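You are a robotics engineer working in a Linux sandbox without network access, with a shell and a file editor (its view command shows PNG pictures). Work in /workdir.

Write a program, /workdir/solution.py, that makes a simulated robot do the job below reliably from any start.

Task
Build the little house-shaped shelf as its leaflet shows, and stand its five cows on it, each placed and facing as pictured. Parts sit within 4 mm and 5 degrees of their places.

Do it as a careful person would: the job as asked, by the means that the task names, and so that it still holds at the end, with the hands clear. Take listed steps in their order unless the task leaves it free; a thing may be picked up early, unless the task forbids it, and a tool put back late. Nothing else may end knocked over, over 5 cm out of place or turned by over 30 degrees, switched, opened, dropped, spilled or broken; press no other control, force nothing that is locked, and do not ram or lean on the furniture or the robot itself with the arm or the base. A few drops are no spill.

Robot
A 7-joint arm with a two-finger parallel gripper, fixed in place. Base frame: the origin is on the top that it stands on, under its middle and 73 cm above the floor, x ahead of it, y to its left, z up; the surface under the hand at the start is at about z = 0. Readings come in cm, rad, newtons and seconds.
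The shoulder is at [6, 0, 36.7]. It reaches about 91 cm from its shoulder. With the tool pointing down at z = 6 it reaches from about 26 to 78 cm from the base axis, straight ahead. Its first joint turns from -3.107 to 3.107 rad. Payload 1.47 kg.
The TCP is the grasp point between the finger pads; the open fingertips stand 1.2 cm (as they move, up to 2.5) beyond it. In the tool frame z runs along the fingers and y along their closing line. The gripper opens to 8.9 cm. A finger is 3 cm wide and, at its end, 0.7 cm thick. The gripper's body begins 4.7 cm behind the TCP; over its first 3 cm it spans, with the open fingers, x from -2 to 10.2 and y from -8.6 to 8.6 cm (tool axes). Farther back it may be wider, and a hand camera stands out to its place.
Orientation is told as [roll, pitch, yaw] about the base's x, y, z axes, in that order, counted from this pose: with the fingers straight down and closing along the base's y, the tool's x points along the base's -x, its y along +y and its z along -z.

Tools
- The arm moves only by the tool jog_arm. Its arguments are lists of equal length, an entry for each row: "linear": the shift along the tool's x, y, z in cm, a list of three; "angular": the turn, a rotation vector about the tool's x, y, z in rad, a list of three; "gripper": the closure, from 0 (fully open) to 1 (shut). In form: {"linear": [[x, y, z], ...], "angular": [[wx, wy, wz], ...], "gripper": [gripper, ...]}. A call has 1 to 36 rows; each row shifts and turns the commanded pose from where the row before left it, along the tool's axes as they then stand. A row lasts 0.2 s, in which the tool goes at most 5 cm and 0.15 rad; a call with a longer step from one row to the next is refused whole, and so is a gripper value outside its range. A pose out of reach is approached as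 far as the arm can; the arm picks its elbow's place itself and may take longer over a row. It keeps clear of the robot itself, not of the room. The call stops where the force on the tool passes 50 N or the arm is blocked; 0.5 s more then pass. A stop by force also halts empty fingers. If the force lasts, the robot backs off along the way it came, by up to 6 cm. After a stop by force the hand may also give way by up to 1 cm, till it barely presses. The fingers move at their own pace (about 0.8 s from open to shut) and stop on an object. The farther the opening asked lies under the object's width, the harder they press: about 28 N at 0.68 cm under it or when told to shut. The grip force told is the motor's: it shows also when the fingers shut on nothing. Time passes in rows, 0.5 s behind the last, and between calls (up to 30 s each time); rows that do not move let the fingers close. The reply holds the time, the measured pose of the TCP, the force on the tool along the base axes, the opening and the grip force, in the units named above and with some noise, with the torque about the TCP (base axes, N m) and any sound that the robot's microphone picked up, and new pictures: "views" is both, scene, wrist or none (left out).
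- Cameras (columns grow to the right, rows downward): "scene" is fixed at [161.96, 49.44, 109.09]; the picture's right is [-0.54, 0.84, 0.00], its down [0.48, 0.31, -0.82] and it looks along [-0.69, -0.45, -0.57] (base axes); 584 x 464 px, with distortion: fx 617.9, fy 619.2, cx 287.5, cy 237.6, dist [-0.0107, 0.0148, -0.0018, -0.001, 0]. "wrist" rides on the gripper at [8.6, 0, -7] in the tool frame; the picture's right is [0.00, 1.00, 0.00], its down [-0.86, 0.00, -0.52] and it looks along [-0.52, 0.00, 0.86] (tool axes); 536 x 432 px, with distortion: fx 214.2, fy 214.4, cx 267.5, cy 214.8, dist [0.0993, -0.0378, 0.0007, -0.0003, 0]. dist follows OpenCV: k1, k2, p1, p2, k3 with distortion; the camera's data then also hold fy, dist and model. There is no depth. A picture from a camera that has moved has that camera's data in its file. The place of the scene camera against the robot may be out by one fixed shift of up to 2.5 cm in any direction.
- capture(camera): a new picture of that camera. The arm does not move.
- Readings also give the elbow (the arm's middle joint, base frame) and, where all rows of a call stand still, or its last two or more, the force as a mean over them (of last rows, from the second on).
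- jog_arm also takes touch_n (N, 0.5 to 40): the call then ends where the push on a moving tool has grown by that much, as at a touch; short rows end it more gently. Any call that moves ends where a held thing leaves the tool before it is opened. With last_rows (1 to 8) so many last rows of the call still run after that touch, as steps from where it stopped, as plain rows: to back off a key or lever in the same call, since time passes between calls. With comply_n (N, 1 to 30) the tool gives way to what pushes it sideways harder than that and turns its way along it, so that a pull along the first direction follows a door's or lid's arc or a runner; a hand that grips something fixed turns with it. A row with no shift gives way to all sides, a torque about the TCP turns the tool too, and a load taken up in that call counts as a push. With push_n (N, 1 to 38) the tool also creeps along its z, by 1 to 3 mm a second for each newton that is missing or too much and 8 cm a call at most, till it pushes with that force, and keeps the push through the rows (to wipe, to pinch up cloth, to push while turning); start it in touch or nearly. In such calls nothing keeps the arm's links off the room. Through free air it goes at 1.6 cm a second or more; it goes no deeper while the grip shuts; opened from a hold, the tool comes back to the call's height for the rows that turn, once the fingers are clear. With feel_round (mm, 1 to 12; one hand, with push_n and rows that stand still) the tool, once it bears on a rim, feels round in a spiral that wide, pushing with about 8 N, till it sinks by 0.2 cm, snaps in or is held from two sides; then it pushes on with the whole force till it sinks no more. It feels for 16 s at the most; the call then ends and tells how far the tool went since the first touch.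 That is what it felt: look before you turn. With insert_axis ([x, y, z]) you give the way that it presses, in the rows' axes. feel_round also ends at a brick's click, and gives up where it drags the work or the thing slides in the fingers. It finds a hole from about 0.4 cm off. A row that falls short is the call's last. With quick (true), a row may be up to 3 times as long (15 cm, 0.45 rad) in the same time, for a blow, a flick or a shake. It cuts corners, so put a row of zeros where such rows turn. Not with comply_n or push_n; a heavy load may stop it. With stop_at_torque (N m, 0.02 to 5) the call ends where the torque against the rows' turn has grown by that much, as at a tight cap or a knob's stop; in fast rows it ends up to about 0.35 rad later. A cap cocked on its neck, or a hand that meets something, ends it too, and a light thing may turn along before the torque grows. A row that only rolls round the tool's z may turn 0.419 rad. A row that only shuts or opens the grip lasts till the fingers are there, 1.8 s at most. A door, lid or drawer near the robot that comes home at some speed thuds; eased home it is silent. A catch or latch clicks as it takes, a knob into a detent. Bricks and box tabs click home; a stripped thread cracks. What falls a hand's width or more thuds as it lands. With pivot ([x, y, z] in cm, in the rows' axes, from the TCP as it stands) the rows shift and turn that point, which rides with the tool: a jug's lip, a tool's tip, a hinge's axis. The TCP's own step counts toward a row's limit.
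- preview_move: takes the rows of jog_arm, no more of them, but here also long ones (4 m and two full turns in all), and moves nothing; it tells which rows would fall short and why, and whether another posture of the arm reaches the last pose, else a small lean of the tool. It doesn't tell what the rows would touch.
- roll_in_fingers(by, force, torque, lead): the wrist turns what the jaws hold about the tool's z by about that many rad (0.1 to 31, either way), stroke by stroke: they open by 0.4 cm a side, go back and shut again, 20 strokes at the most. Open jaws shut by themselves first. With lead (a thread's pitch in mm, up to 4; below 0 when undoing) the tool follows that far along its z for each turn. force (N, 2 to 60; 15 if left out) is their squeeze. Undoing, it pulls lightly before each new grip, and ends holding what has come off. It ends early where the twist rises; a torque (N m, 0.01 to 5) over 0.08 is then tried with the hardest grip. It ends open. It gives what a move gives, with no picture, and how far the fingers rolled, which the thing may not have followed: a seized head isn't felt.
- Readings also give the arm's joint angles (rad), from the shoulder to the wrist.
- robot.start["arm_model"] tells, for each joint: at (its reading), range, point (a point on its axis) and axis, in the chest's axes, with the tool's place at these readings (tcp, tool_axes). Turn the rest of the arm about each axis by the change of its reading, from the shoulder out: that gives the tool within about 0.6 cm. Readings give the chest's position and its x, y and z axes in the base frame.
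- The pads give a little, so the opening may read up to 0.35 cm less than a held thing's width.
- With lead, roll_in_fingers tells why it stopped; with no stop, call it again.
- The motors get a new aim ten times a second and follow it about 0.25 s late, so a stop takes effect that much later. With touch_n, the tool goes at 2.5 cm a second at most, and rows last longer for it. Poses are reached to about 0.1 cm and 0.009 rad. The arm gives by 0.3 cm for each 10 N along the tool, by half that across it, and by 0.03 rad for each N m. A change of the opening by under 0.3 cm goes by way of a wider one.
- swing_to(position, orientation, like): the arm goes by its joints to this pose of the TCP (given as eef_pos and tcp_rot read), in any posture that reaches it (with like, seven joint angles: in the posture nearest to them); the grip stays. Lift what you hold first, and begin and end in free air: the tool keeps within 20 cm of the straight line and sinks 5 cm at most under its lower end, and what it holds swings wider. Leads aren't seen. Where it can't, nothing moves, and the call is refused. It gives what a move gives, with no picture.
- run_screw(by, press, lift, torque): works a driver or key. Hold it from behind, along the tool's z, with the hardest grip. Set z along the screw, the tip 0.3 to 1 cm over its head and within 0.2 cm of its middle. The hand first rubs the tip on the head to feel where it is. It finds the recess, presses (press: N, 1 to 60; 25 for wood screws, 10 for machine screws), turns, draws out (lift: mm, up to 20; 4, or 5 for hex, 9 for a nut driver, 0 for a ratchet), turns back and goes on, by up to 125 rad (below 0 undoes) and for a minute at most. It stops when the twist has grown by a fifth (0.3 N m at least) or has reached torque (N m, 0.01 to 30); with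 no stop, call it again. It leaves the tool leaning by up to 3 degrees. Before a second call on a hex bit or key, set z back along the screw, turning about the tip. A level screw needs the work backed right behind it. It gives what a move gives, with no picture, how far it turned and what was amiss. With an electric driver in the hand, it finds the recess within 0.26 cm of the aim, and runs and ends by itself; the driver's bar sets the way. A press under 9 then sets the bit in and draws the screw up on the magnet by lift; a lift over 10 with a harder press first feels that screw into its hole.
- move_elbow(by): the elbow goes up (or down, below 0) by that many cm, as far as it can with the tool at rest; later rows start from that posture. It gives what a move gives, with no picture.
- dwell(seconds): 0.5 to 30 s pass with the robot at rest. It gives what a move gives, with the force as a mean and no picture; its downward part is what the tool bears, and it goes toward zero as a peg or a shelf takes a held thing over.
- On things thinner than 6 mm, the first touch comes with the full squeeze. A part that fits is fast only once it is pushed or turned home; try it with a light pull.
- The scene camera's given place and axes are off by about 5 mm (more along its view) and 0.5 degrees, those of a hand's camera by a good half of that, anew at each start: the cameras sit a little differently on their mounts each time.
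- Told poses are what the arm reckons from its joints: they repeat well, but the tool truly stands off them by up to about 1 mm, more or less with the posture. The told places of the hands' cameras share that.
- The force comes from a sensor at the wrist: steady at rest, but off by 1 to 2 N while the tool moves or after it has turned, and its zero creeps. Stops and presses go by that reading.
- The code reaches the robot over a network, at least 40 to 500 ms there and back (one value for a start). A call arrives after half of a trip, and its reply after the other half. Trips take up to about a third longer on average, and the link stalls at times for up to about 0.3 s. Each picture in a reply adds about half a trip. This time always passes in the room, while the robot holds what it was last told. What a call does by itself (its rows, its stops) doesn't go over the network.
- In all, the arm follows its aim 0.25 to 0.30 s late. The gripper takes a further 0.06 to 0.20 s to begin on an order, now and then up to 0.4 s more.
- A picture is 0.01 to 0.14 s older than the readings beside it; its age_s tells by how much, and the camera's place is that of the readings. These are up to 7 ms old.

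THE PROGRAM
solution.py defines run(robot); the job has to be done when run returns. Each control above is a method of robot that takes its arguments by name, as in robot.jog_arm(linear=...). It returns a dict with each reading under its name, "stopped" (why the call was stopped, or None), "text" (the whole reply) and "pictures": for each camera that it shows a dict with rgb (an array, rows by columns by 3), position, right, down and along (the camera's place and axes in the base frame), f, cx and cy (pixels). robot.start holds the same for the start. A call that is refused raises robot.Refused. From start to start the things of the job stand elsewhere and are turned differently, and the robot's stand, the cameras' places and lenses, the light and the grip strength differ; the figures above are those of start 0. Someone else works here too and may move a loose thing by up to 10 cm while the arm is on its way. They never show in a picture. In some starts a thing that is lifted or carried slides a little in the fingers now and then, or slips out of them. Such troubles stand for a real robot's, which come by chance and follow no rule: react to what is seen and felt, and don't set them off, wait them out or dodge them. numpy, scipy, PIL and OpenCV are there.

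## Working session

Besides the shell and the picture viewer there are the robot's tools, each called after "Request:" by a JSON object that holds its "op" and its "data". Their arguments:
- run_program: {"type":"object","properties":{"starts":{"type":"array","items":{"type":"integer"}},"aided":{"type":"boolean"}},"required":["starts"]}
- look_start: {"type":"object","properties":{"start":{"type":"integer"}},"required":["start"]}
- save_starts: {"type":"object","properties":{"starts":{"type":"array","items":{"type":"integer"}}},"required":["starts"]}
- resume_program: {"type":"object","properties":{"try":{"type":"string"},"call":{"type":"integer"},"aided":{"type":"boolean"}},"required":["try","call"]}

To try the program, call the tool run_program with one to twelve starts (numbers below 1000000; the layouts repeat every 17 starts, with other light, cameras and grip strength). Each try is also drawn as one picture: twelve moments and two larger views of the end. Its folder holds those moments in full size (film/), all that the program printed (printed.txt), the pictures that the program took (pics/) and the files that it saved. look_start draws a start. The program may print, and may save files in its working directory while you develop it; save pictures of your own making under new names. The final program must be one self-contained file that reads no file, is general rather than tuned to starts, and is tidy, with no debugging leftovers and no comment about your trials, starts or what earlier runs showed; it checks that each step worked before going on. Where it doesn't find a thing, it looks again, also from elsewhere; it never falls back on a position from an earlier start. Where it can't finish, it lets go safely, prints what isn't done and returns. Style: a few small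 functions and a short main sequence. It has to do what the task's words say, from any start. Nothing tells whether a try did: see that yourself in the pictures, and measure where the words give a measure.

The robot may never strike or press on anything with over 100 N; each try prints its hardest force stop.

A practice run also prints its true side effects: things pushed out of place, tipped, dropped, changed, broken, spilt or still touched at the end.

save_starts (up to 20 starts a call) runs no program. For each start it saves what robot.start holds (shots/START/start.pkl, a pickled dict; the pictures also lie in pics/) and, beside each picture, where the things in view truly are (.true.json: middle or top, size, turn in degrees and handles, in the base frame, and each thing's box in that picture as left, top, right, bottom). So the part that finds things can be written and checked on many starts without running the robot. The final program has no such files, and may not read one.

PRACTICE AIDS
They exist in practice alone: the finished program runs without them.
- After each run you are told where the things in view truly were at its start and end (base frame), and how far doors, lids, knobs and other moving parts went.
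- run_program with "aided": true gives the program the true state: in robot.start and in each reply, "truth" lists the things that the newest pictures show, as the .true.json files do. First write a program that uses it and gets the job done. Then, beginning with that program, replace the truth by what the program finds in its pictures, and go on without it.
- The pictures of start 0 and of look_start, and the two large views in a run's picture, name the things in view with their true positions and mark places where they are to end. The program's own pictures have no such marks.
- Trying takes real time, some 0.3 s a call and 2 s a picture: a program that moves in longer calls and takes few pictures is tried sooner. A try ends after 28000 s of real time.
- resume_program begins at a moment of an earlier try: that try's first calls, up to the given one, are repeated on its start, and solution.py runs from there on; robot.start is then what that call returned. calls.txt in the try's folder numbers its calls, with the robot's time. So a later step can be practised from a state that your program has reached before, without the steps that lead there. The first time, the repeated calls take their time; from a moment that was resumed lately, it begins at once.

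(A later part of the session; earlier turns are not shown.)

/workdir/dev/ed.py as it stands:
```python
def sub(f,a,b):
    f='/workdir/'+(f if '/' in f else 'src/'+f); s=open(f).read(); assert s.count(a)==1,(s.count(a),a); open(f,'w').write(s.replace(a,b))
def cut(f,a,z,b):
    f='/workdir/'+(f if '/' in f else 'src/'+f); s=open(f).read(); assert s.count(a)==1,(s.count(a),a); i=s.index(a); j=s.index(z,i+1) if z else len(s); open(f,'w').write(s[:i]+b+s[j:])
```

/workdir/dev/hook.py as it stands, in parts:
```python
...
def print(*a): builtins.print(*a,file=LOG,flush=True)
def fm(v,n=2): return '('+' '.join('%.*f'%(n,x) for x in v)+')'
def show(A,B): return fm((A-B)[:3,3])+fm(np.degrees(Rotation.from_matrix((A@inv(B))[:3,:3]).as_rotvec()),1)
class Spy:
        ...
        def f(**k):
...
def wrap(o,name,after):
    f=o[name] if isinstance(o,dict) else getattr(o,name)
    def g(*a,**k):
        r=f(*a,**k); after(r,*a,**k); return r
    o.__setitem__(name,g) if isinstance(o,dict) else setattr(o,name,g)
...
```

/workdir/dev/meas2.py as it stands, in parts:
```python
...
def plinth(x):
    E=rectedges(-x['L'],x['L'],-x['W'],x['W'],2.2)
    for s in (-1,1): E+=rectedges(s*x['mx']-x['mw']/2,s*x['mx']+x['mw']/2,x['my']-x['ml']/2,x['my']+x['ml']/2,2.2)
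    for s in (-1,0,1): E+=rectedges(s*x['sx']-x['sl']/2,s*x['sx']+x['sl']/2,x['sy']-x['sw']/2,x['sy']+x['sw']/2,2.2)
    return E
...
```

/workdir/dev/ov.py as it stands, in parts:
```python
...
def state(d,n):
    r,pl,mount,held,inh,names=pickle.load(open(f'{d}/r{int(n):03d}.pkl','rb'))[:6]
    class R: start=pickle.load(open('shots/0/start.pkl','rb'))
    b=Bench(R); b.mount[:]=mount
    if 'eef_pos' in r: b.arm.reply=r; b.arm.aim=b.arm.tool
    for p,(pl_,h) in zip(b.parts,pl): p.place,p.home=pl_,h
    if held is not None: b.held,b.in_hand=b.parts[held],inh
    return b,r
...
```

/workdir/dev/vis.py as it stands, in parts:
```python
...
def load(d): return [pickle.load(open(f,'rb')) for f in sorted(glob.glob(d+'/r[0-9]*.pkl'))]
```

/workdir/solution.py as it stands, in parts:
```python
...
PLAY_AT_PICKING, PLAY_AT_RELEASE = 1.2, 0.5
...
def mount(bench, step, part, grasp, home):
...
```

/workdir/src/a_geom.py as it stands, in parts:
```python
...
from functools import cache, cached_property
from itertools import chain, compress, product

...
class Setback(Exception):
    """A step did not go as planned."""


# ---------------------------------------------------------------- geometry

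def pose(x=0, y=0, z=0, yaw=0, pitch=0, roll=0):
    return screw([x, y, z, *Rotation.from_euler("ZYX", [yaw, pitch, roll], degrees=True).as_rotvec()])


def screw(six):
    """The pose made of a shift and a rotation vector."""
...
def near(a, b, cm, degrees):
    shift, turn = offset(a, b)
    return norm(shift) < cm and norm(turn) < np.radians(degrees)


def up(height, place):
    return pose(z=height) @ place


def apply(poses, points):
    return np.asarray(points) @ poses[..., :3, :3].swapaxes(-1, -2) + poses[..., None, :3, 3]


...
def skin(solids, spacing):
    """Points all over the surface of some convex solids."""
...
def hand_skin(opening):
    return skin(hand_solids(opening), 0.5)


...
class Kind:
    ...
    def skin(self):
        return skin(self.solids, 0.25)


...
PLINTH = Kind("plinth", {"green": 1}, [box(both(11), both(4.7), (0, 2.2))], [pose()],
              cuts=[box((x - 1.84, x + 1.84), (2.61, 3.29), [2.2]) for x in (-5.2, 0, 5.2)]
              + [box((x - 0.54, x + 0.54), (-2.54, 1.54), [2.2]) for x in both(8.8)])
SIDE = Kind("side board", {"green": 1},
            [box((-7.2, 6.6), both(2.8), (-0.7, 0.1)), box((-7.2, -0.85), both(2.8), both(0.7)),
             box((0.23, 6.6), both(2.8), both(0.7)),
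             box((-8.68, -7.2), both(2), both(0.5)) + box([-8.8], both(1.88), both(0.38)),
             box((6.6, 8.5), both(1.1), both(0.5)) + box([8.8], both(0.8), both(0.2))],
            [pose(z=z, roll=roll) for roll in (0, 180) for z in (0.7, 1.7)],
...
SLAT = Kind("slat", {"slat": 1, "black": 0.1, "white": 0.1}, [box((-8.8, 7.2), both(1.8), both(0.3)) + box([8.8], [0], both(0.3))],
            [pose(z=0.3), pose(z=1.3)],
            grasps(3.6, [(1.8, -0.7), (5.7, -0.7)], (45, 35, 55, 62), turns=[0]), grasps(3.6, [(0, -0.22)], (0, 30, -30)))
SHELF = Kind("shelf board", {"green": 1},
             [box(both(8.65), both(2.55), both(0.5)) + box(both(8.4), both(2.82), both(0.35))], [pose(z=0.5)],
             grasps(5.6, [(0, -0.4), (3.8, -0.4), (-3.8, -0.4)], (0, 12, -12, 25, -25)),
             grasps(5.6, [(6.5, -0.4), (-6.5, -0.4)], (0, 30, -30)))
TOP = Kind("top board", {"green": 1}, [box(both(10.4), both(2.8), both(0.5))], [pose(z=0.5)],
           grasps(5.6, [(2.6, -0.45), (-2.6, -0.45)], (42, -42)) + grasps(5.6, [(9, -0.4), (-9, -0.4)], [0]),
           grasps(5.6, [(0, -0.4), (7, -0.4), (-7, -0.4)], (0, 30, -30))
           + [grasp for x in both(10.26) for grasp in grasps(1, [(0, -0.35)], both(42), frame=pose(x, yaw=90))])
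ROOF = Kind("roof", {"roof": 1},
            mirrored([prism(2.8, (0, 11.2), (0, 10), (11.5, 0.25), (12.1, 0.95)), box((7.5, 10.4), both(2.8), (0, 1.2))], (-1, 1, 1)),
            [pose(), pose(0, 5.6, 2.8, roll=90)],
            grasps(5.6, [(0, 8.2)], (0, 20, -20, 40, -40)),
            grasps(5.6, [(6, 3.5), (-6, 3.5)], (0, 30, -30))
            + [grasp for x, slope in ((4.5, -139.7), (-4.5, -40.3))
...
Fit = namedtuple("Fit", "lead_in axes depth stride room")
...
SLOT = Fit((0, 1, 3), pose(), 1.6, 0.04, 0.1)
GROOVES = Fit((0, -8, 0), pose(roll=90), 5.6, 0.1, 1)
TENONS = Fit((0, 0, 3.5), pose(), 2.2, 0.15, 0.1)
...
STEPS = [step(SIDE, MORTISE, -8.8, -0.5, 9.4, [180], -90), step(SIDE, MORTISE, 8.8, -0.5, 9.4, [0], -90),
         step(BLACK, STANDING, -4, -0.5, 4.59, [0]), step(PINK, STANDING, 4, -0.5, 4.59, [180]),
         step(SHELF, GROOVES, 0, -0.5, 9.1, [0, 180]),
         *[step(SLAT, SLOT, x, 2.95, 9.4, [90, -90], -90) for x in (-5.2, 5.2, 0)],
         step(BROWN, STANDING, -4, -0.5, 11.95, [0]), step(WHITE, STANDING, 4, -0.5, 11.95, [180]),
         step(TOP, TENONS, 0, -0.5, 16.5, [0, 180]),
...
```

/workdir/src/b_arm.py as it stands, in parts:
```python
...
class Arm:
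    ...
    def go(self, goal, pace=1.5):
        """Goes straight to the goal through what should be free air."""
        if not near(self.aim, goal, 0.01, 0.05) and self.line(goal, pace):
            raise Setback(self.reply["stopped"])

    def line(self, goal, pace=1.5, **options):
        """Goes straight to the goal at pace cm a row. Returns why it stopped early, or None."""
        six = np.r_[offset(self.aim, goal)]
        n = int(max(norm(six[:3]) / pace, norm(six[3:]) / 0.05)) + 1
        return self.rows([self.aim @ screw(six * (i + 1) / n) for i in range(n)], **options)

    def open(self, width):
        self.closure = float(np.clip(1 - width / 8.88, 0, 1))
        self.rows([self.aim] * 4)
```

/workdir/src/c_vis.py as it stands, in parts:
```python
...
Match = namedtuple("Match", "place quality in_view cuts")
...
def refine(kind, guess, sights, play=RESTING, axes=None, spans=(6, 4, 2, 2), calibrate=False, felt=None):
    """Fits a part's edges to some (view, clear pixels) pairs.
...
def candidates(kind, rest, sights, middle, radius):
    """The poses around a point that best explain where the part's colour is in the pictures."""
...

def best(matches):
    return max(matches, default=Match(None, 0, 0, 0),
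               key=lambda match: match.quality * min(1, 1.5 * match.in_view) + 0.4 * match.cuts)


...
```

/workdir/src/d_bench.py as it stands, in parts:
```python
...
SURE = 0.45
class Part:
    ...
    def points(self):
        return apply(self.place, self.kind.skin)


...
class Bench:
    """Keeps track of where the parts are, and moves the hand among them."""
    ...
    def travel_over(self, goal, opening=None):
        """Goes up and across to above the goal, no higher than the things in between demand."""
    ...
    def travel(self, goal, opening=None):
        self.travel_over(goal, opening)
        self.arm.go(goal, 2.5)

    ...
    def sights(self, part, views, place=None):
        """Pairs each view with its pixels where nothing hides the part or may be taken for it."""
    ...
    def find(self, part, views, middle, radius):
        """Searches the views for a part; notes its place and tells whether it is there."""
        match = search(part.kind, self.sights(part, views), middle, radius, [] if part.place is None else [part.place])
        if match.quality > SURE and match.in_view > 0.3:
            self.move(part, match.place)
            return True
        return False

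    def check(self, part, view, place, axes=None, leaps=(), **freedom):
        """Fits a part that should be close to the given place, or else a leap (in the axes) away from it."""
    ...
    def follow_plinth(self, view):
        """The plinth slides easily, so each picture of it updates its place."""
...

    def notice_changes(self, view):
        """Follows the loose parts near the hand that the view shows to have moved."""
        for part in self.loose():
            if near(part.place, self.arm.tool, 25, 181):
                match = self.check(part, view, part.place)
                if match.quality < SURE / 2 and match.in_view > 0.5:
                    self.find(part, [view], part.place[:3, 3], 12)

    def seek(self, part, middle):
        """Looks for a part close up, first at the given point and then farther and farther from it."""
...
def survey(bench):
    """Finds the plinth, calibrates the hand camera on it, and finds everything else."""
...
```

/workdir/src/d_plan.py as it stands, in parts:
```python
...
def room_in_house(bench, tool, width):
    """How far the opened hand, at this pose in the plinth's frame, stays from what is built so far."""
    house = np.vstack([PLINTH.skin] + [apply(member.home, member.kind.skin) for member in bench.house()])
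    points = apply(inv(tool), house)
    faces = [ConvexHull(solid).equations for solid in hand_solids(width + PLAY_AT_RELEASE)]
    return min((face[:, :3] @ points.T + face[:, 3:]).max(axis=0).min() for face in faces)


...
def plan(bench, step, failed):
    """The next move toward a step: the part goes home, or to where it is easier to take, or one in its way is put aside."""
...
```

```bash
cd /workdir; cat src/e_skill.py dev/hook.py dev/lg.sh dev/ov.py dev/zoom.py dev/base.py dev/ed.py dev/tp.py dev/tp.sh dev/tv.py; ls runs
```

```text
# ---------------------------------------------------------------- handling

def up(height, place):
    return pose(z=height) @ place


def pick(bench, part, grasp):
    """Takes a last close look at the part, grips it and lifts it."""
    arm = bench.arm
    arm.open(grasp.width + PLAY_AT_PICKING)
    top = apply(part.place, part.kind.skin)[:, 2].max()
    hover = top + 1.5 - apply(part.place @ grasp.tool, hand_skin(grasp.width))[:, 2].min()
    bench.travel(up(hover, part.place @ grasp.tool))
    match = bench.check(part, bench.view(), part.place)
    if match.quality < SURE:
        raise Setback(f"the {part.kind.name} is not where it was")
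    part.place = match.place
    arm.line(up(hover - 1, part.place @ grasp.tool))
    if arm.line(part.place @ grasp.tool, 0.4, touch_n=6) and not near(arm.tool, part.place @ grasp.tool, 0.3, 2):
        raise Setback(f"the fingers met something beside the {part.kind.name}")
    arm.open(0)
    if abs(arm.opening - grasp.width) > 0.7:
        raise Setback(f"the {part.kind.name} is not properly between the fingers")
    bench.held, bench.in_hand = part, inv(arm.tool) @ part.place
    measure_hold(bench, bench.view(), grasp)
    arm.line(up(3, arm.aim), 0.6)
    measure_hold(bench, bench.view(), grasp)


def measure_hold(bench, view, grasp):
    """Measures how the part now sits in the fingers."""
    tool = bench.arm.tool
    match = bench.check(bench.held, view, tool @ bench.in_hand, play=(0.3, 0.1, 0.3, 0.02, 0.05, 0.02),
                        axes=tool @ pose(z=fingertip(grasp.width) - 0.5))
    bench.in_hand = inv(tool) @ match.place


def steer(bench, place, tries=4):
    """Brings the held part to a place, making up for what the arm falls short."""
    arm, low = bench.arm, apply(place, bench.held.kind.skin)[:, 2]
    foot = bench.held.kind.skin[low < low.min() + 0.3].mean(axis=0, keepdims=True)
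    arm.line(place @ inv(bench.in_hand), 0.8)
    for _ in range(tries):
        miss = (apply(place, foot) - apply(arm.tool @ bench.in_hand, foot))[0]
        print("miss", (miss @ bench.plinth.place[:3, :3]).round(3))
        if norm(miss[:2]) < 0.025:
            break
        arm.line(pose(*miss) @ arm.aim)


def mount(bench, step, part, grasp, home):
    arm, plinth = bench.arm, bench.plinth
    bench.travel(plinth.place @ step.lead_in @ home @ inv(bench.in_hand))
    view = bench.view()
    measure_hold(bench, view, grasp)
    bench.move(plinth, bench.check(plinth, view, plinth.place, play=(0.1, 0.1, 0.03, 0.001, 0.001, 0.01)).place)
    way = plinth.place[:3, :3] @ step.lead_in[:3, 3] / norm(step.lead_in[:3, 3])
    depth = {SIDE: 1.6, SLAT: 1.6, SHELF: 5.6, TOP: 2.2, ROOF: 1.2}.get(part.kind, 0) + 0.4
    steer(bench, pose(*way * depth) @ plinth.place @ home)
    arm.line(pose(*way * (step.shy[2, 3] - depth - 0.1 * (part.kind is not SHELF))) @ arm.aim, 0.12, touch_n=5)
    arm.rows([arm.aim] * 2)
    print("at", show(inv(plinth.place) @ arm.tool @ bench.in_hand, home))
    measure_hold(bench, bench.view(), grasp)
    print("at", show(inv(plinth.place) @ arm.tool @ bench.in_hand, home))
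    let_go(bench, grasp)
    part.home = home
    bench.move(plinth, plinth.place)
    bench.check(part, bench.view(), part.place, play=(0.5, 0.5, 0.5, 0.05, 0.05, 0.05))
    arm.robot.capture(camera="scene")


def let_go(bench, grasp):
    arm, part = bench.arm, bench.held
    part.place, bench.held = arm.tool @ bench.in_hand, None
    arm.open(grasp.width + PLAY_AT_RELEASE)
    arm.line(up(4, arm.aim), 0.5)


def park(bench, grasp, place):
    bench.travel(up(2, place @ grasp.tool))
    bench.arm.line(place @ grasp.tool, 0.25, touch_n=4)
    let_go(bench, grasp)


def do_step(bench, step):
    for attempt in range(5):
        try:
            part = min([part for part in bench.loose() if part.kind is step.kind], key=lambda part: norm(part.place[:2, 3]))
            move = plan(bench, step)
            if attempt or "cow" in step.kind.name:
                bench.seek(move.part, move.part.place[:3, 3])
                move = plan(bench, step)
            pick(bench, move.part, move.grasp)
            if move.home is not None:
                return mount(bench, step, move.part, move.grasp, move.home)
            park(bench, move.grasp, move.parking)
        except Setback as why:
            print(why)
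            if bench.held:
                raise


def run(robot):
    bench = Bench(robot)
    bench.survey()
    for step in STEPS:
        do_step(bench, step)


# ================= dev hook
import builtins, pickle, traceback, time
LOG=open('log.txt','w'); np.set_printoptions(suppress=True,linewidth=200)
def print(*a): builtins.print(*a,file=LOG,flush=True)
def fm(v,n=2): return '('+' '.join('%.*f'%(n,x) for x in v)+')'
def show(A,B): return fm((A-B)[:3,3])+fm(np.degrees(Rotation.from_matrix((A@inv(B))[:3,:3]).as_rotvec()),1)
class Spy:
    def __init__(s,r): s.r=r; s.start=r.start; s.Refused=r.Refused; s.n=0; s.b=None; s.said={}
    def __getattr__(s,name):
        def f(**k):
            r=getattr(s.r,name)(**k); s.n+=1; b=s.b
            if 'eef_pos' in r:
                F=np.array(r['wrist_force'])@(b.plinth.place[:3,:3] if b.plinth.place is not None else np.eye(3))
                print('    #%d'%s.n,name[:3],len(k.get('linear',())),' '.join(f'{a[:5]}={v}' for a,v in k.items() if a not in('linear','angular','gripper','position','orientation','like','insert_axis')),'t%.0f'%r['clock'],fm(r['eef_pos']),'F'+fm(F,1),'w',r['width'],r['grasp_force'],'q'+fm(r['joint angles'],1),(r['stopped'] or '').split(': the force on the tool changed')[0],[l for l in r['text'].split('\n') if l[:5] not in('clock','eef_p','tcp_r','wrist','mean ','momen','width','grasp','joint','elbow','chest','stopp','')] or '')
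            if r.get('pictures'):
                pickle.dump((r,[(p.place,p.home) for p in b.parts],b.mount,b.parts.index(b.held) if b.held else None,b.in_hand,[(p.kind.name) for p in b.parts]),open('r%03d.pkl'%s.n,'wb'))
                tr=r.get('truth') or []; P=[t for t in tr if t['name']=='green plinth']
                for t in tr if P and b.plinth.place is not None else []:
                    c=(np.array(t['centre'])-P[0]['centre'])@b.plinth.place[:3,:3]+(0,0,1.1)
                    if abs(c[0])<11 and abs(c[1])<5:
                        m=(fm(c,1) if t is not P[0] else fm(t['centre'],1),(t['yaw']-P[0]['yaw']+45)%90-45,t['tilt']); key=(t['name'],round(c[0]/4))
                        if s.said.get(key)!=m: print('      TRUE',t['name'],*m); s.said[key]=m
            return r
        return f
def wrap(o,name,after):
    f=o[name] if isinstance(o,dict) else getattr(o,name)
    def g(*a,**k):
        r=f(*a,**k); after(r,*a,**k); return r
    o.__setitem__(name,g) if isinstance(o,dict) else setattr(o,name,g)
wrap(Bench,'__init__',lambda r,b,robot:setattr(robot,'b',b))
wrap(Bench,'survey',lambda r,b:print('SURVEY',b.mount.round(4),[(p.kind.name[:5],fm(p.place[:3,3],1)) for p in b.parts]))
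wrap(Bench,'check',lambda m,b,p,v,place,**k:print('  check',p.kind.name,'q%.2f v%.2f'%m[1:],show(inv(b.plinth.place)@m.place,inv(b.plinth.place)@place)))
wrap(globals(),'search',lambda m,k,*a:print('  search',k.name,'q%.2f v%.2f'%m[1:],m.place is not None and show(m.place,pose())))
wrap(globals(),'plan',lambda m,b,s:print('PLAN',s.kind.name,':',m.part.kind.name,(m.part.kind.firm+m.part.kind.rough).index(m.grasp),'home' if m.parking is None else 'park'+fm(m.parking[:3,3],0)))
_run=run
def run(robot):
    try: _run(Spy(robot))
    except Exception: print(traceback.format_exc()); builtins.print(traceback.format_exc()[-300:])
# usage: lg.sh dir [from] [to]  short log
grep -v -e '^miss' -e '^  search' $1/log.txt | awk '!/^    #/ || /stopped|\[/' | sed -e 's/the force on the tool changed[^[]*/TOUCH/' -e 's/q([^)]*)//' -e 's/grooved side board/side/;s/pointed back slat/slat/;s/little //;s/sliding shelf board/shelf/;s/^ *//' | cut -c1-170 | sed -n "${2:-1},${3:-999}p"
# usage: ov.py out.png dir:n dir:n ...   overlay of the believed outlines
import sys,pickle,glob
exec(''.join(open(f).read() for f in sorted(glob.glob('src/[a-d]_*.py'))))
def state(d,n):
    r,pl,mount,held,inh,names=pickle.load(open(f'{d}/r{int(n):03d}.pkl','rb'))[:6]
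    class R: start=pickle.load(open('shots/0/start.pkl','rb'))
    b=Bench(R); b.mount[:]=mount
    if 'eef_pos' in r: b.arm.reply=r; b.arm.aim=b.arm.tool
    for p,(pl_,h) in zip(b.parts,pl): p.place,p.home=pl_,h
    if held is not None: b.held,b.in_hand=b.parts[held],inh
    return b,r
def draw(b,r,S=1.5,lines=True):
    cam='wrist' if 'wrist' in r['pictures'] else 'scene'
    v=View(r['pictures'][cam],b.mount*(cam=='wrist')); im=cv2.resize(r['pictures'][cam]['rgb'][...,::-1],None,fx=S,fy=S,interpolation=cv2.INTER_CUBIC)
    im=np.uint8(255*(im/255)**.75)
    for p in b.parts if lines else []:
        if p.place is None or p.kind is LEAFLET: continue
        pl=b.arm.tool@b.in_hand if p is b.held else p.place
        try: pts,_=v.outline(p.kind.solids,pl)
        except Exception: continue
        for u in (v.project(apply(pl,pts))+.5)*S-.5:
            if abs(u).max()<3000: cv2.circle(im,tuple(np.int32(np.round(u))),1,(0,0,255) if p is b.held else (0,255,255),-1)
    return im
if __name__=='__main__':
    ims=[]
    for a in sys.argv[2:]:
        d,ns=a.split(':')
        for n in ns.split(','):
            b,r=state('runs/'+d.replace('s','_start'),n.strip('-')); im=draw(b,r,1.2,'-' not in n)[:450]; cv2.putText(im,d+':'+n,(5,20),0,.6,(255,255,255),2); ims.append(im)
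    ims=[cv2.resize(i,(643,450)) for i in ims]; c=2 if len(ims)<5 else 3
    while len(ims)%c: ims.append(ims[0]*0)
    cv2.imwrite(sys.argv[1],np.vstack([np.hstack(ims[i:i+c]) for i in range(0,len(ims),c)]))
# zoom.py out dir:n:partindex ...
import sys; A=sys.argv[1:]; __name__='x'
exec(open('dev/ov.py').read()); ims=[]
for a in A[1:]:
    d,n,i=a.split(':'); b,r=state('runs/'+d.replace('s','_start'),n.strip('-')); p=b.parts[int(i)]; b.arm.rows=lambda *a,**k:None; v=b.view()
    pl=b.arm.tool@b.in_hand if p is b.held else p.place
    if p is not b.held: pl=b.check(p,v,pl).place
    pts,_=v.outline(p.kind.solids,pl); u=v.project(apply(pl,pts)); uc=np.clip(u,0,(536,432)); c=(uc.min(0)+uc.max(0))/2; S=430/np.ptp(uc,axis=0).max()
    M=np.array([[S,0,250-S*c[0]],[0,S,250-S*c[1]]]); im=cv2.warpAffine(r['pictures']['wrist']['rgb'][...,::-1].copy(),M,(500,500),flags=cv2.INTER_CUBIC); im=np.uint8(255*(im/255)**.75)
    for q in (u*S+M[:,2]) if '-' not in n else []: cv2.circle(im,tuple(np.int32(np.round(q))),1,(0,0,255),-1)
    ims.append(im)
c=min(len(ims),3 if len(ims)<7 else 4)
while len(ims)%c: ims.append(ims[0]*0)
cv2.imwrite(A[0],np.vstack([np.hstack(ims[i:i+c]) for i in range(0,len(ims),c)]))
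import numpy as np, pickle
from scipy.spatial.transform import Rotation as Rot
R0=np.diag([-1.,1,-1])
def rz(a): return Rot.from_rotvec([0,0,a]).as_matrix()
def ry(a): return Rot.from_rotvec([0,a,0]).as_matrix()
def rx(a): return Rot.from_rotvec([a,0,0]).as_matrix()
class Arm:
    def __init__(s,robot):
        s.r=robot; s.last=robot.start; s.grip=0; s.n=0
    @property
    def p(s): return np.array(s.last['eef_pos'])
    @property
    def R(s): return Rot.from_euler('xyz',s.last['tcp_rot']).as_matrix()@R0
    def move(s,p,R=None,step=4,views=None,hold=0,**k):
        R=s.R if R is None else R
        d=np.array(p)-s.p; w=Rot.from_matrix(s.R.T@R).as_rotvec()
        n=int(max(1,np.ceil(np.linalg.norm(d)/step),np.ceil(np.linalg.norm(w)/.13)))
        lin=[(Rot.from_rotvec(w*i/n).as_matrix().T@s.R.T@d/n).tolist() for i in range(n)]+[[0,0,0]]*hold
        if views: k['views']=views
        s.last=s.r.jog_arm(linear=lin,angular=[(w/n).tolist()]*n+[[0,0,0]]*hold,gripper=[s.grip]*(n+hold),**k)
        print('move',np.round(p,2),'err',np.round(s.p-p,2),np.round(Rot.from_matrix(s.R@R.T).as_rotvec(),3),s.last['stopped'],s.last['wrist_force'],s.last['width'],s.last['clock'])
        s.keep()
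        return s.last
    def keep(s):
        if s.last.get('pictures'):
            pickle.dump(s.last,open(f'r{s.n:03d}.pkl','wb')); s.n+=1
    def swing(s,p,R,**k):
        s.last=s.r.swing_to(position=list(map(float,p)),orientation=Rot.from_matrix(R@R0).as_euler('xyz').tolist(),**k)
        print('swing',s.last['text'])
def axes(z,x):
    z=np.array(z,float);z/=np.linalg.norm(z);x=np.array(x,float);x-=z*(x@z);x/=np.linalg.norm(x)
    return np.c_[x,np.cross(z,x),z]
def sub(f,a,b):
    f='/workdir/'+(f if '/' in f else 'src/'+f); s=open(f).read(); assert s.count(a)==1,(s.count(a),a); open(f,'w').write(s.replace(a,b))
def cut(f,a,z,b):
    f='/workdir/'+(f if '/' in f else 'src/'+f); s=open(f).read(); assert s.count(a)==1,(s.count(a),a); i=s.index(a); j=s.index(z,i+1) if z else len(s); open(f,'w').write(s[:i]+b+s[j:])
import sys,pickle,glob,time
exec(''.join(open(f).read() for f in sorted(glob.glob('src/[a-d]_*.py'))))
LAY=pickle.load(open('dev/layouts.pkl','rb'))
def world(n):
    class R: start=pickle.load(open(f'shots/{n}/start.pkl','rb'))
    b=Bench(R); tr=list(LAY[n])
    for p in b.parts:
        k=p.kind; key={'plinth':'green pl'}.get(k.name,k.name); ts=[t for t in tr if key in t['name']]
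        if not ts: p.place=pose(b.plinth.place[0,3],b.plinth.place[1,3]-{5:34,10:33,15:30}[n],0,-90); continue
        t=ts[0]; tr.remove(t)
        p.place=pose(*t['centre'][:2],0,t['yaw']+{'side board':180,'slat':90,'leaflet':90}.get(k.name,0))@k.rests[k in(SIDE,SLAT)]
    b.fixtures=np.vstack([b.fixtures,apply(b.leaflet.place,skin(WALL,.5))]); b.racks=[(p.kind,p.place) for p in b.parts if p.kind in(SIDE,SLAT)]; v=View(R.start['pictures']['scene'],b.mount); v.label[:]=0; b.bare=cKDTree(bare_table(b,[v]))
    return b
if __name__=='__main__':
  for n in map(int,sys.argv[1:]):
    b=world(n); o=[]; t0=time.time()
    for s in STEPS:
        p=min([p for p in b.parts if p.kind is s.kind and p.home is None],key=lambda p:abs(norm(p.place[:2,3])-50)); w=s.kind.name[:3]
        try:
            for i in range(4):
                p,g,h,park=plan(b,s,[]); w+=':'+p.kind.name[:3]*(p.kind is not s.kind)+'%d'%(p.kind.firm+p.kind.rough).index(g)
                if park is None: w+='b'*(h is not s.homes[0]); break
                w+='P'; p.place=park
        except Setback as e:
            p=[p for p in b.loose() if p.kind is s.kind][0]; H=b.heights(.4,[p]); G=p.kind.firm+p.kind.rough; K=b.arm.solve([p.place@g.tool for g in G])[1]
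            w+=':FAIL%s'%[s.kind.firm.index(g) for g in ways_to_mount(b,s)]
        if p.kind is not s.kind: p=[p for p in b.loose() if p.kind is s.kind][0]
        p.home=s.homes[0]; p.place=b.plinth.place@p.home; o.append(w)
    print(n,round(time.time()-t0),' '.join(o),flush=True)
export OMP_NUM_THREADS=1; (python dev/tp.py 0 2 4 6 8 10 12 14 16 > /tmp/o0 2>&1 & python dev/tp.py 1 3 5 7 9 11 13 15 > /tmp/o1 2>&1; wait); cat /tmp/o0 /tmp/o1 | sort -n -s
import sys,pickle,glob,time
exec(open('src/a_geom.py').read()+open('src/c_vis.py').read())
def load(d): return [pickle.load(open(f,'rb')) for f in sorted(glob.glob(d+'/r[0-9]*.pkl'))]
def reading(r): return pose(*r['eef_pos'],*np.degrees(r['tcp_rot'])[::-1])@DOWN
LAY=pickle.load(open('dev/layouts.pkl','rb'))
def mk(r,mount):
    v=View(r['pictures']['wrist'],mount); v.hand=v.silhouette(hand_solids(r['width'])[:9],reading(r),4); v.hand[355:]=True; return v
def err(k,T,tr):
    key={'plinth':'green pl'}.get(k.name,k.name)
    t=min([t for t in tr if key in t['name'] and 'slotted' not in t['name'].replace('slotted top','top')],key=lambda t:norm(t['centre'][:2]-T[:2,3]),default=tr[0])
    y=np.degrees(np.arctan2(T[1,0],T[0,0]))-t['yaw']-{'side board':180,'slat':90,'leaflet':90}.get(k.name,0); m=180 if k in(SHELF,TOP,ROOF) else 360
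    return norm(t['centre'][:2]-T[:2,3]),(y+m/2)%m-m/2
if __name__=='__main__':
  ims=[]
  for d in sorted(glob.glob('runs/00[78]*'))[int(sys.argv[1])::2]:
    rs=load(d); mount=np.zeros(6); V=[mk(r,mount) for r in rs[:4]]; S=[(v,~v.hand&~v.silhouette(ROBOT_STAND[:1],pose(),2)) for v in V]; tr=LAY[int(d.split('start')[1])%17]; t0=time.time(); o=[]; P={}
    for k in (PLINTH,LEAFLET,ROOF,TOP,SHELF,SIDE,SIDE,SLAT,SLAT,SLAT,YELLOW,PINK,BROWN,BLACK,WHITE):
        m=search(k,k.rests[:2] if k in(SIDE,SLAT) else k.rests[:1],S,P[PLINTH][:3,3] if P else np.array([40,0]),42 if k is LEAFLET else 60)
        if k is PLINTH: m=refine(k,m.place,S,calibrate=True)
        P[k]=m.place
        for v,c in S: c&=~v.silhouette(k.solids,m.place,1)
        if 'cow' in k.name or k is LEAFLET or m.quality<.7 or max(np.abs(err(k,m.place,tr)))>1.5: o.append('%s %.2f %.1f %.0f'%(k.name[:5],m.quality,*err(k,m.place,tr)))
    print(d[9:],round(time.time()-t0),'|'.join(o)); o=[]
    for r in rs[4:9]:
        v=mk(r,mount); k=min((YELLOW,PINK,BROWN,BLACK,WHITE),key=lambda k:norm(v.project(P[k][None,:3,3])[0]-[268,200]))
        m=search(k,k.rests,[(v,~v.hand)],P[k][:3,3],11); o.append('%s %.2f %.1f %.0f'%(k.name[:2],m.quality,*err(k,m.place,tr)))
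    print('     ','|'.join(o),mount.round(3))
    if len(ims)<2:
        v=V[1]; C=np.uint8([(90,140,190),(60,100,150),(0,160,0),(0,90,0),(255,120,0),(60,0,160),(0,0,0),(255,255,255),(255,0,255),(0,40,100),(0,220,220),(255,0,0)])
        a=v.picture['rgb'][...,::-1].copy(); a[cv2.morphologyEx(np.uint8(S[1][1]),cv2.MORPH_GRADIENT,np.ones((2,2)))>0]=(0,255,255); ims.append(np.hstack([a,C[v.label]]))
  cv2.imwrite('v/a%s.png'%sys.argv[1],np.vstack(ims))
002_start7
003_start7
004_start5
006_start0
007_start1
007_start4
007_start7
008_start12
008_start13
008_start15
008_start2
008_start3
008_start5
008_start6
008_start9
009_start1
009_start13
009_start3
010_start11
011_start11
011_start13
011_start2
011_start6
```

View /workdir/start0/pics/000_scene.png

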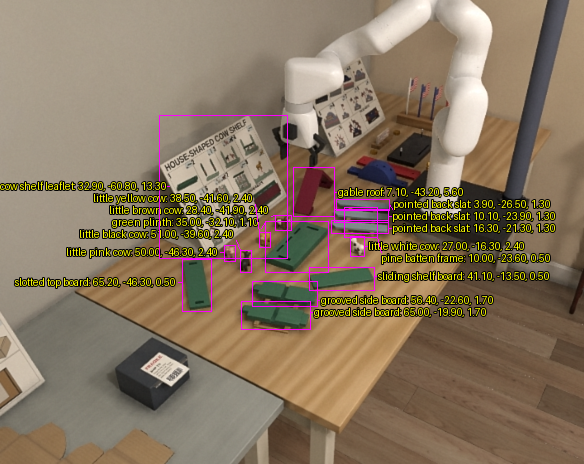

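View /workdir/v/layouts.png

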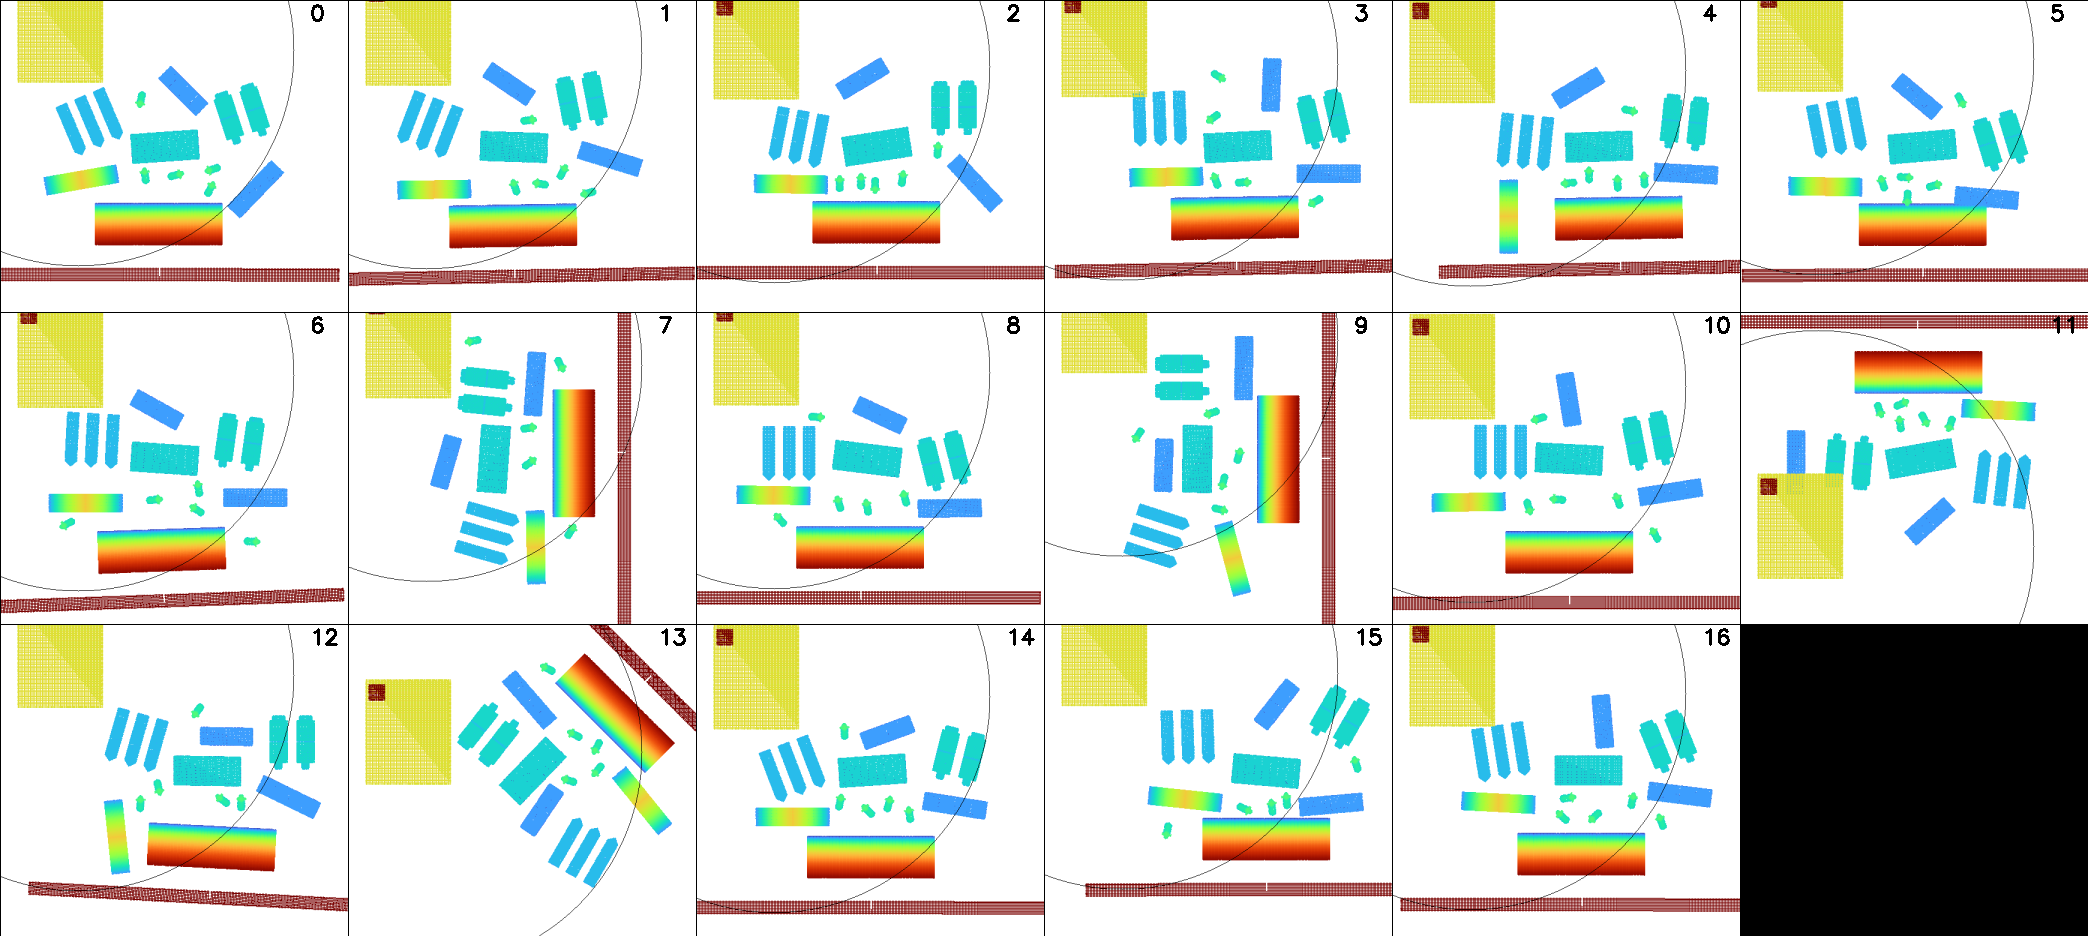

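```bash
cd /workdir; cat > src/e_skill.py <<'EOF'
# ---------------------------------------------------------------- handling

SLIPS = [pose(x, 0, z, pitch=pitch) for x, z in ((0, 0), (0.6, 0.6), (-0.6, 0.6)) for pitch in range(-20, 21, 5)]


def pick(bench, part, grasp):
    """Goes to the part, makes sure that it is still there, and lifts it."""
    arm, planned = bench.arm, part.place
    hover = pose(z=part.points[:, 2].max() + 1.5 - apply(planned @ grasp.tool, hand_skin(grasp.width))[:, 2].min())
    bench.travel(hover @ planned @ grasp.tool, grasp.width + PLAY_AT_PICKING)
    view = bench.view()
    bench.notice_changes(view)
    if not bench.find(part, [view], planned[:3, 3], 12):
        raise Astray(part, planned)
    if not near(planned, part.place, 1, 10):
        raise Astray(part, part.place)
    grip(bench, part, grasp, hover)
    arm.go(up(3, arm.aim), 0.6)
    measure_hold(bench, bench.view())


def grip(bench, part, grasp, hover):
    """Comes in from the side of the shift hover and shuts the fingers on the part."""
    arm, tool = bench.arm, part.place @ grasp.tool
    arm.go(hover @ tool)
    if arm.line(tool, 0.4, touch_n=6) and not near(arm.tool, tool, 0.3, 2):
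        raise Setback(f"the fingers met something beside the {part.kind.name}")
    arm.open(0)
    if abs(arm.opening - grasp.width) > 0.7:
        raise Setback(f"the {part.kind.name} is not properly between the fingers")
    part.place = bench.check(part, bench.view(), part.place).place
    bench.held, bench.in_hand = part, inv(arm.tool) @ part.place


def measure_hold(bench, view, felt=None):
    """Notes how the part now sits in the fingers."""
    part, tool = bench.held, bench.arm.tool
    match = bench.check(part, view, tool @ bench.in_hand, tool @ pose(z=1.7), SLIPS, play=(0.2, 0.05, 0.2, 0.02, 0.05, 0.04), felt=felt)
    if match.quality < SURE / 2:
        raise Setback(f"the {part.kind.name} has shifted too far in the fingers")
    if part.kind in (SIDE, SLAT) or not near(tool @ bench.in_hand, match.place, 0.15, 1):
        bench.in_hand = inv(tool) @ match.place


def let_go(bench, grasp, away):
    """Opens the fingers a little and takes them off the part by the given shift."""
    arm, part = bench.arm, bench.held
    part.place, bench.held = arm.tool @ bench.in_hand, None
    arm.open(grasp.width + PLAY_AT_RELEASE)
    arm.go(away @ arm.aim, 0.5)


def park(bench, grasp, place):
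    """Puts the held part down."""
    arm, part = bench.arm, bench.held
    bench.travel(up(4, place @ grasp.tool))
    arm.line(place @ grasp.tool, 0.25, touch_n=5)
    let_go(bench, grasp, pose(z=4))
    part.place = place
    if not bench.find(part, [bench.view()], place[:3, 3], 8):
        raise Astray(part, place)


class Fitting:
    """Takes the held part to its home on the plinth."""

    def __init__(self, bench, fit, grasp, home):
        self.bench, self.arm, self.part = bench, bench.arm, bench.held
        self.fit, self.grasp, self.home = fit, grasp, home
        lead = apply(inv(fit.axes) @ home, self.part.kind.skin)[:, 2]
        self.tip = np.r_[self.part.kind.skin[lead < lead.min() + 0.05].mean(axis=0), 1]

    @property
    def axes(self):
        """The fit's axes, at the place where the part's tip is to end."""
        return self.bench.plinth.place @ pose(*(self.home @ self.tip)[:3]) @ self.fit.axes

    @property
    def position(self):
        """Where the part's tip is in those axes."""
        return (inv(self.axes) @ self.arm.tool @ self.bench.in_hand @ self.tip)[:3]

    def shift(self, way):
        return pose(*self.axes[:3, :3] @ way)

    def tool_for(self, position):
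        return self.shift(position) @ self.bench.plinth.place @ self.home @ inv(self.bench.in_hand)

    def look(self, felt=None):
        view = self.bench.view()
        measure_hold(self.bench, view, felt)
        self.bench.follow_plinth(view)
        if room_in_house(self.bench, self.home @ inv(self.bench.in_hand), self.grasp.width) < self.fit.room - 0.25:
            raise Setback(f"as the {self.part.kind.name} now sits in the fingers, the hand does not fit into the house")

    def carry(self):
        self.bench.travel_over(self.tool_for(self.fit.lead_in))
        self.look()
        goal = self.tool_for(self.fit.lead_in)
        self.arm.go(up(max(0, self.arm.aim[2, 3] - goal[2, 3]), goal))
        self.arm.go(goal)
        self.arm.go(self.tool_for((0, 0, self.fit.depth + 1)))
        self.look()

    def steer(self, position):
        """Brings the tip to a position, making up for what the arm falls short."""
        self.arm.go(self.tool_for(position), 0.3)
        for _ in range(3):
            if norm((position - self.position)[:2]) > 0.025:
                self.arm.go(self.shift(0.6 * (position - self.position)) @ self.arm.aim)

    def push(self, height, pace):
        """Goes straight in, down to that height or a touch."""
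        self.arm.line(self.shift((0, 0, height - self.position[2])) @ self.arm.aim, pace, touch_n=4)

    def engage(self):
        """Tries spot after spot till the part goes in. Dragging it over the rim would take the plinth along."""
        depth, felt = self.fit.depth, None
        for n in range(30):
            self.steer(apply(pose(yaw=137.5 * n), [(self.fit.stride * max(0, n - 1) ** 0.5, 0, depth + 0.25)])[0])
            before = self.bench.plinth.place
            self.push(depth - min(depth / 2, 1.2), 0.06)
            height, plane = self.position[2], inv(self.axes)[2] @ self.arm.tool - (0, 0, 0, depth)
            if self.fit is GROOVES:
                self.bench.follow_plinth(self.bench.view())
            if height < depth - 0.45 and near(before, self.bench.plinth.place, 0.3, 2):
                return
            self.arm.go(self.shift((0, 0, depth + 0.5 - self.position[2])) @ self.arm.aim, 0.3)
            self.look((self.tip, plane @ inv(self.arm.tool)) if self.part.kind in (SIDE, SLAT) else None)
        raise Setback(f"the {self.part.kind.name} does not go in")

    def seat(self):
        """Takes the part the rest of the way and lets go. The shelf is pushed with a loose grip so that it cannot bind."""
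        if self.fit is GROOVES:
            self.push(min(2.2, self.position[2]), 0.15)
            self.arm.open(self.grasp.width + PLAY_AT_RELEASE)
            self.bench.follow_plinth(self.bench.view())
            self.bench.in_hand = inv(self.arm.tool) @ self.shift((0, 0, PLAY_AT_RELEASE / 2)) @ self.arm.tool @ self.bench.in_hand
        self.push(0 if self.fit is GROOVES else -0.1, 0.1)
        if self.position[2] > 0.5:
            raise Setback(f"the {self.part.kind.name} is stuck short of its place")
        let_go(self.bench, self.grasp, self.away)

    @property
    def away(self):
        return self.shift(SLOT.lead_in) if self.fit is SLOT else pose(z=4)

    def run(self):
        """Fits the part, looks at how it sits, and takes it again to set it right if need be."""
        bench, part = self.bench, self.part
        self.carry()
        self.engage() if self.fit.depth else self.steer((0, 0, 0.3))
        for patience in (0.25, 0.3, 0.4):
            self.seat()
            if bench.sits(part, self.home, bench.view(), patience):
                return
            grip(bench, part, self.grasp, self.away)
            self.steer((0, 0, 0.3))
        raise Setback(f"the {part.kind.name} does not sit right")


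# ---------------------------------------------------------------- the job

def recover(bench, move, trouble):
    """Gets the hand free after a setback, and finds out where things now are."""
    arm, part, middle = bench.arm, move.part, bench.arm.tool
    if bench.held and abs(arm.opening - move.grasp.width) < 0.7:
        arm.go(up(4, arm.aim), 0.5)
        park(bench, move.grasp, part.place)
    else:
        bench.held = None
        arm.open(move.grasp.width + PLAY_AT_PICKING)
        bench.seek(part, (trouble.place if isinstance(trouble, Astray) else middle)[:3, 3])


def run(robot):
    bench = Bench(robot)
    survey(bench)
    for step in STEPS:
        failed = []
        for _ in range(8):
            move = plan(bench, step, failed)
            try:
                pick(bench, move.part, move.grasp)
                if move.parking is None:
                    Fitting(bench, step.fit, move.grasp, move.home).run()
                    break
                park(bench, move.grasp, move.parking)
            except Setback as trouble:
                print("SETBACK", trouble)
                failed += [move.grasp] * (not isinstance(trouble, Astray))
                recover(bench, move, trouble)
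        else:
            return
EOF
cat > dev/p.py <<'EOF'
from ed import *
sub('a_geom.py','''    """A step did not go as planned."""
''','''    """A step did not go as planned."""


class Astray(Setback):
    """A part is not where it should be, but likely near the given place."""

    def __init__(self, part, place):
        super().__init__(f"the {part.kind.name} is not where it should be")
        self.part, self.place = part, place
''')
sub('a_geom.py','GROOVES = Fit((0, -8, 0)','GROOVES = Fit((0, 0, 8)')
sub('b_arm.py','''        """Goes straight to the goal through what should be free air."""
        if not near(self.aim, goal, 0.01, 0.05) and self.line(goal, pace):''','''        """Goes straight to the goal through what should be free air, feeling its way unless it rises."""
        care = {} if goal[2, 3] > self.aim[2, 3] + 0.2 else {"touch_n": 12}
        if not near(self.aim, goal, 0.01, 0.05) and self.line(goal, pace, **care):''')
cut('c_vis.py','def best(matches)',None,'''def merit(match):
    return match.quality * min(1, 1.5 * match.in_view) + 0.4 * match.cuts


def best(matches):
    return max(matches, default=Match(None, 0, 0, 0), key=merit)


def search(kind, sights, middle, radius):
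    """The best match for a part that rests within radius of a point."""
    return best(refine(kind, guess, sights) for rest in kind.rests for guess in candidates(kind, rest, sights, middle, radius))


''')
sub('d_bench.py','''        match = search(part.kind, self.sights(part, views), middle, radius, [] if part.place is None else [part.place])
''','''        sights = self.sights(part, views)
        match = search(part.kind, sights, middle, radius)
        if part.place is not None and merit(unmoved := refine(part.kind, part.place, sights)) > merit(match) - 0.05:
            match = unmoved
''')
sub('d_bench.py','''    def notice_changes(''','''    def sits(self, part, home, view, tolerance):
        """Measures where a part that was let go has come to rest, and counts it as mounted if that is its home."""
        self.follow_plinth(view)
        match = self.check(part, view, self.plinth.place @ home, play=(0.3, 0.3, 0.1, 0.02, 0.02, 0.1))
        if match.quality < SURE:
            raise Astray(part, part.place)
        part.place = match.place
        if near(self.plinth.place @ home, match.place, tolerance, 12 * tolerance):
            part.place, part.home = self.plinth.place @ home, home
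        return part.home is not None

    def notice_changes(''')
sub('a_geom.py','chain, compress','compress')
cut('dev/hook.py',"wrap(Bench,'survey'","_run=run",'''wrap(globals(),'survey',lambda r,b:print('SURVEY',b.mount.round(4),[(p.kind.name[:5],fm(p.place[:3,3],1)) for p in b.parts]))
wrap(Bench,'check',lambda m,b,p,v,place,*a,**k:(a or k or m.quality<.45 or p is b.cur) and print('  check#%d'%b.arm.robot.n,p.kind.name[:6],'q%.2f v%.2f c%.2f'%m[1:],show(inv(b.plinth.place)@m.place,inv(b.plinth.place)@place)))
wrap(globals(),'search',lambda m,k,*a:print('  search',k.name,'q%.2f v%.2f c%.2f'%m[1:],m.place is not None and show(m.place,pose())))
wrap(globals(),'plan',lambda m,b,s,f:(setattr(b,'cur',m.part),print('PLAN#%d'%b.arm.robot.n,s.kind.name,':',b.parts.index(m.part),'g%d'%(m.part.kind.firm+m.part.kind.rough).index(m.grasp),'home' if m.parking is None else 'park'+fm(m.parking[:3,3],0))))
wrap(Fitting,'push',lambda r,f,h,pace:print('  push#%d to %.2f at'%(f.arm.robot.n,h),fm(f.position,3),'TOUCH'*bool(f.arm.reply['stopped'])))
Bench.cur=None
''')
EOF
cd dev && python p.py && cd .. && sh mk.sh
cat > dev/tv.py <<'EOF'
# offline survey test on saved pictures
import sys,time; A=sys.argv[1:]; __name__='x'
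exec(open('dev/ov.py').read())
LAY=pickle.load(open('dev/layouts.pkl','rb'))
def err(k,T,tr):
    key={'plinth':'green pl'}.get(k.name,k.name)
    t=min([t for t in tr if key in t['name']],key=lambda t:norm(t['centre'][:2]-T[:2,3]),default=tr[0])
    y=np.degrees(np.arctan2(T[1,0],T[0,0]))-t['yaw']-{'side board':180,'slat':90,'leaflet':90}.get(k.name,0); m=180 if k in(SHELF,TOP,ROOF) else 360
    return norm(t['centre'][:2]-T[:2,3]),(y+m/2)%m-m/2,T[2,2],T[2,3]
for d in A:
    ns=[f[-7:-4] for f in sorted(glob.glob(d+'/r[0-9]*.pkl'))][:8 if d[5:8]>'008' else 4]; b,_=state(d,ns[0]) if d[5:8]>'008' else state('runs/011_start6',sorted(glob.glob('runs/011_start6/r[0-9]*.pkl'))[0][-7:-4])
    b.arm.rows=lambda *a,**k:None; V=[]; tr=LAY[int(d.split('start')[1])%17]; t0=time.time(); o=[]
    for n in ns:
        r=pickle.load(open(f'{d}/r{n}.pkl','rb')); b.arm.reply=r if isinstance(r,dict) else r[0]; V.append(b.view())
    mid=np.array([t for t in tr if 'green pl' in t['name']][0]['centre'])
    for p in [b.leaflet,b.plinth]+b.parts[2:]:
        S=b.sights(p,V[:4] if p in b.parts[:2] else V); m=search(p.kind,S,mid,50)
        if p is b.plinth:
            S=b.sights(p,V); m=refine(PLINTH,m.place,S,calibrate=True); ms=[refine(PLINTH,m.place@pose(yaw=y),S) for y in (0,180)]; m=best(ms); o.append('cuts %.2f %.2f'%(ms[0].cuts,ms[1].cuts))
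        p.place=m.place; e=err(p.kind,m.place,tr)
        if m.quality<.7 or e[0]>.6 or abs(e[1])>5 or e[2]<.9 or (p.kind in(SIDE,SLAT) and e[3]<1): o.append('%s q%.2f v%.2f e%.1f %.0f up%.0f z%.1f'%(p.kind.name[:5],*m[1:3],*e))
    print(d[5:],round(time.time()-t0),' | '.join(o),flush=True)
EOF
export OMP_NUM_THREADS=1; (python dev/tv.py runs/009* runs/007* > /tmp/o0 2>&1 & python dev/tv.py runs/011* runs/008_start{5,9,15} > /tmp/o1 2>&1; wait); cat /tmp/o0 /tmp/o1
```

```text
009_start1 53 cuts 0.75 0.04 | brown q0.66 v1.00 e0.1 -1 up1 z2.4
009_start13 53 leafl q0.51 v0.71 e0.7 -0 up1 z0.0 | cuts 0.74 0.05
009_start3 51 cuts 0.75 0.02 | side  q0.65 v1.00 e0.1 0 up1 z1.7 | brown q0.67 v1.00 e0.1 0 up1 z2.4 | black q0.57 v1.00 e0.0 -2 up1 z2.4
007_start1 29 cuts 0.74 0.06 | shelf q0.62 v1.00 e0.2 1 up1 z0.5 | brown q0.62 v1.00 e0.0 -2 up1 z2.4
007_start4 29 leafl q0.31 v0.60 e0.3 -0 up1 z0.1 | cuts 0.74 0.04 | pink  q0.54 v1.00 e0.3 -1 up1 z2.4 | white q0.58 v0.59 e32.2 -62 up-0 z1.0 | black q0.67 v1.00 e0.2 -2 up1 z2.4
007_start7 29 leafl q0.64 v0.83 e0.3 -0 up1 z0.1 | cuts 0.74 0.09 | plint q0.62 v1.00 e0.2 -1 up1 z0.1 | shelf q0.55 v1.00 e0.2 -1 up1 z0.5 | side  q0.61 v1.00 e0.1 0 up1 z1.7 | brown q0.70 v1.00 e0.5 2 up1 z2.4
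011_start11 53 leafl q0.76 v0.62 e0.8 0 up1 z-0.0 | cuts 0.75 0.02
011_start13 52 leafl q0.49 v0.71 e0.7 -0 up1 z0.0 | cuts 0.74 0.05 | yello q0.68 v1.00 e0.1 0 up1 z2.4
011_start2 30 leafl q0.49 v0.81 e0.2 0 up1 z0.0 | cuts 0.74 0.04 | pink  q0.60 v1.00 e0.2 -1 up1 z2.4 | brown q0.58 v1.00 e0.2 -3 up1 z2.4
011_start6 52 cuts 0.75 0.05 | brown q0.63 v1.00 e0.2 1 up1 z2.4
008_start5 28 leafl q0.92 v0.55 e33.4 -5 up1 z0.0 | cuts 0.74 0.02 | shelf q0.64 v1.00 e0.1 0 up1 z0.5 | brown q0.67 v1.00 e0.2 1 up1 z2.4
008_start9 29 cuts 0.74 -0.00 | shelf q0.51 v1.00 e0.3 -0 up1 z0.5 | side  q0.63 v1.00 e0.1 -0 up1 z1.7 | yello q0.69 v1.00 e0.2 -2 up1 z2.4
008_start15 28 leafl q0.86 v0.51 e28.0 6 up1 z-0.1 | cuts 0.74 0.04 | yello q0.68 v1.00 e0.4 4 up1 z2.4 | pink  q0.63 v1.00 e0.6 2 up1 z2.4
```

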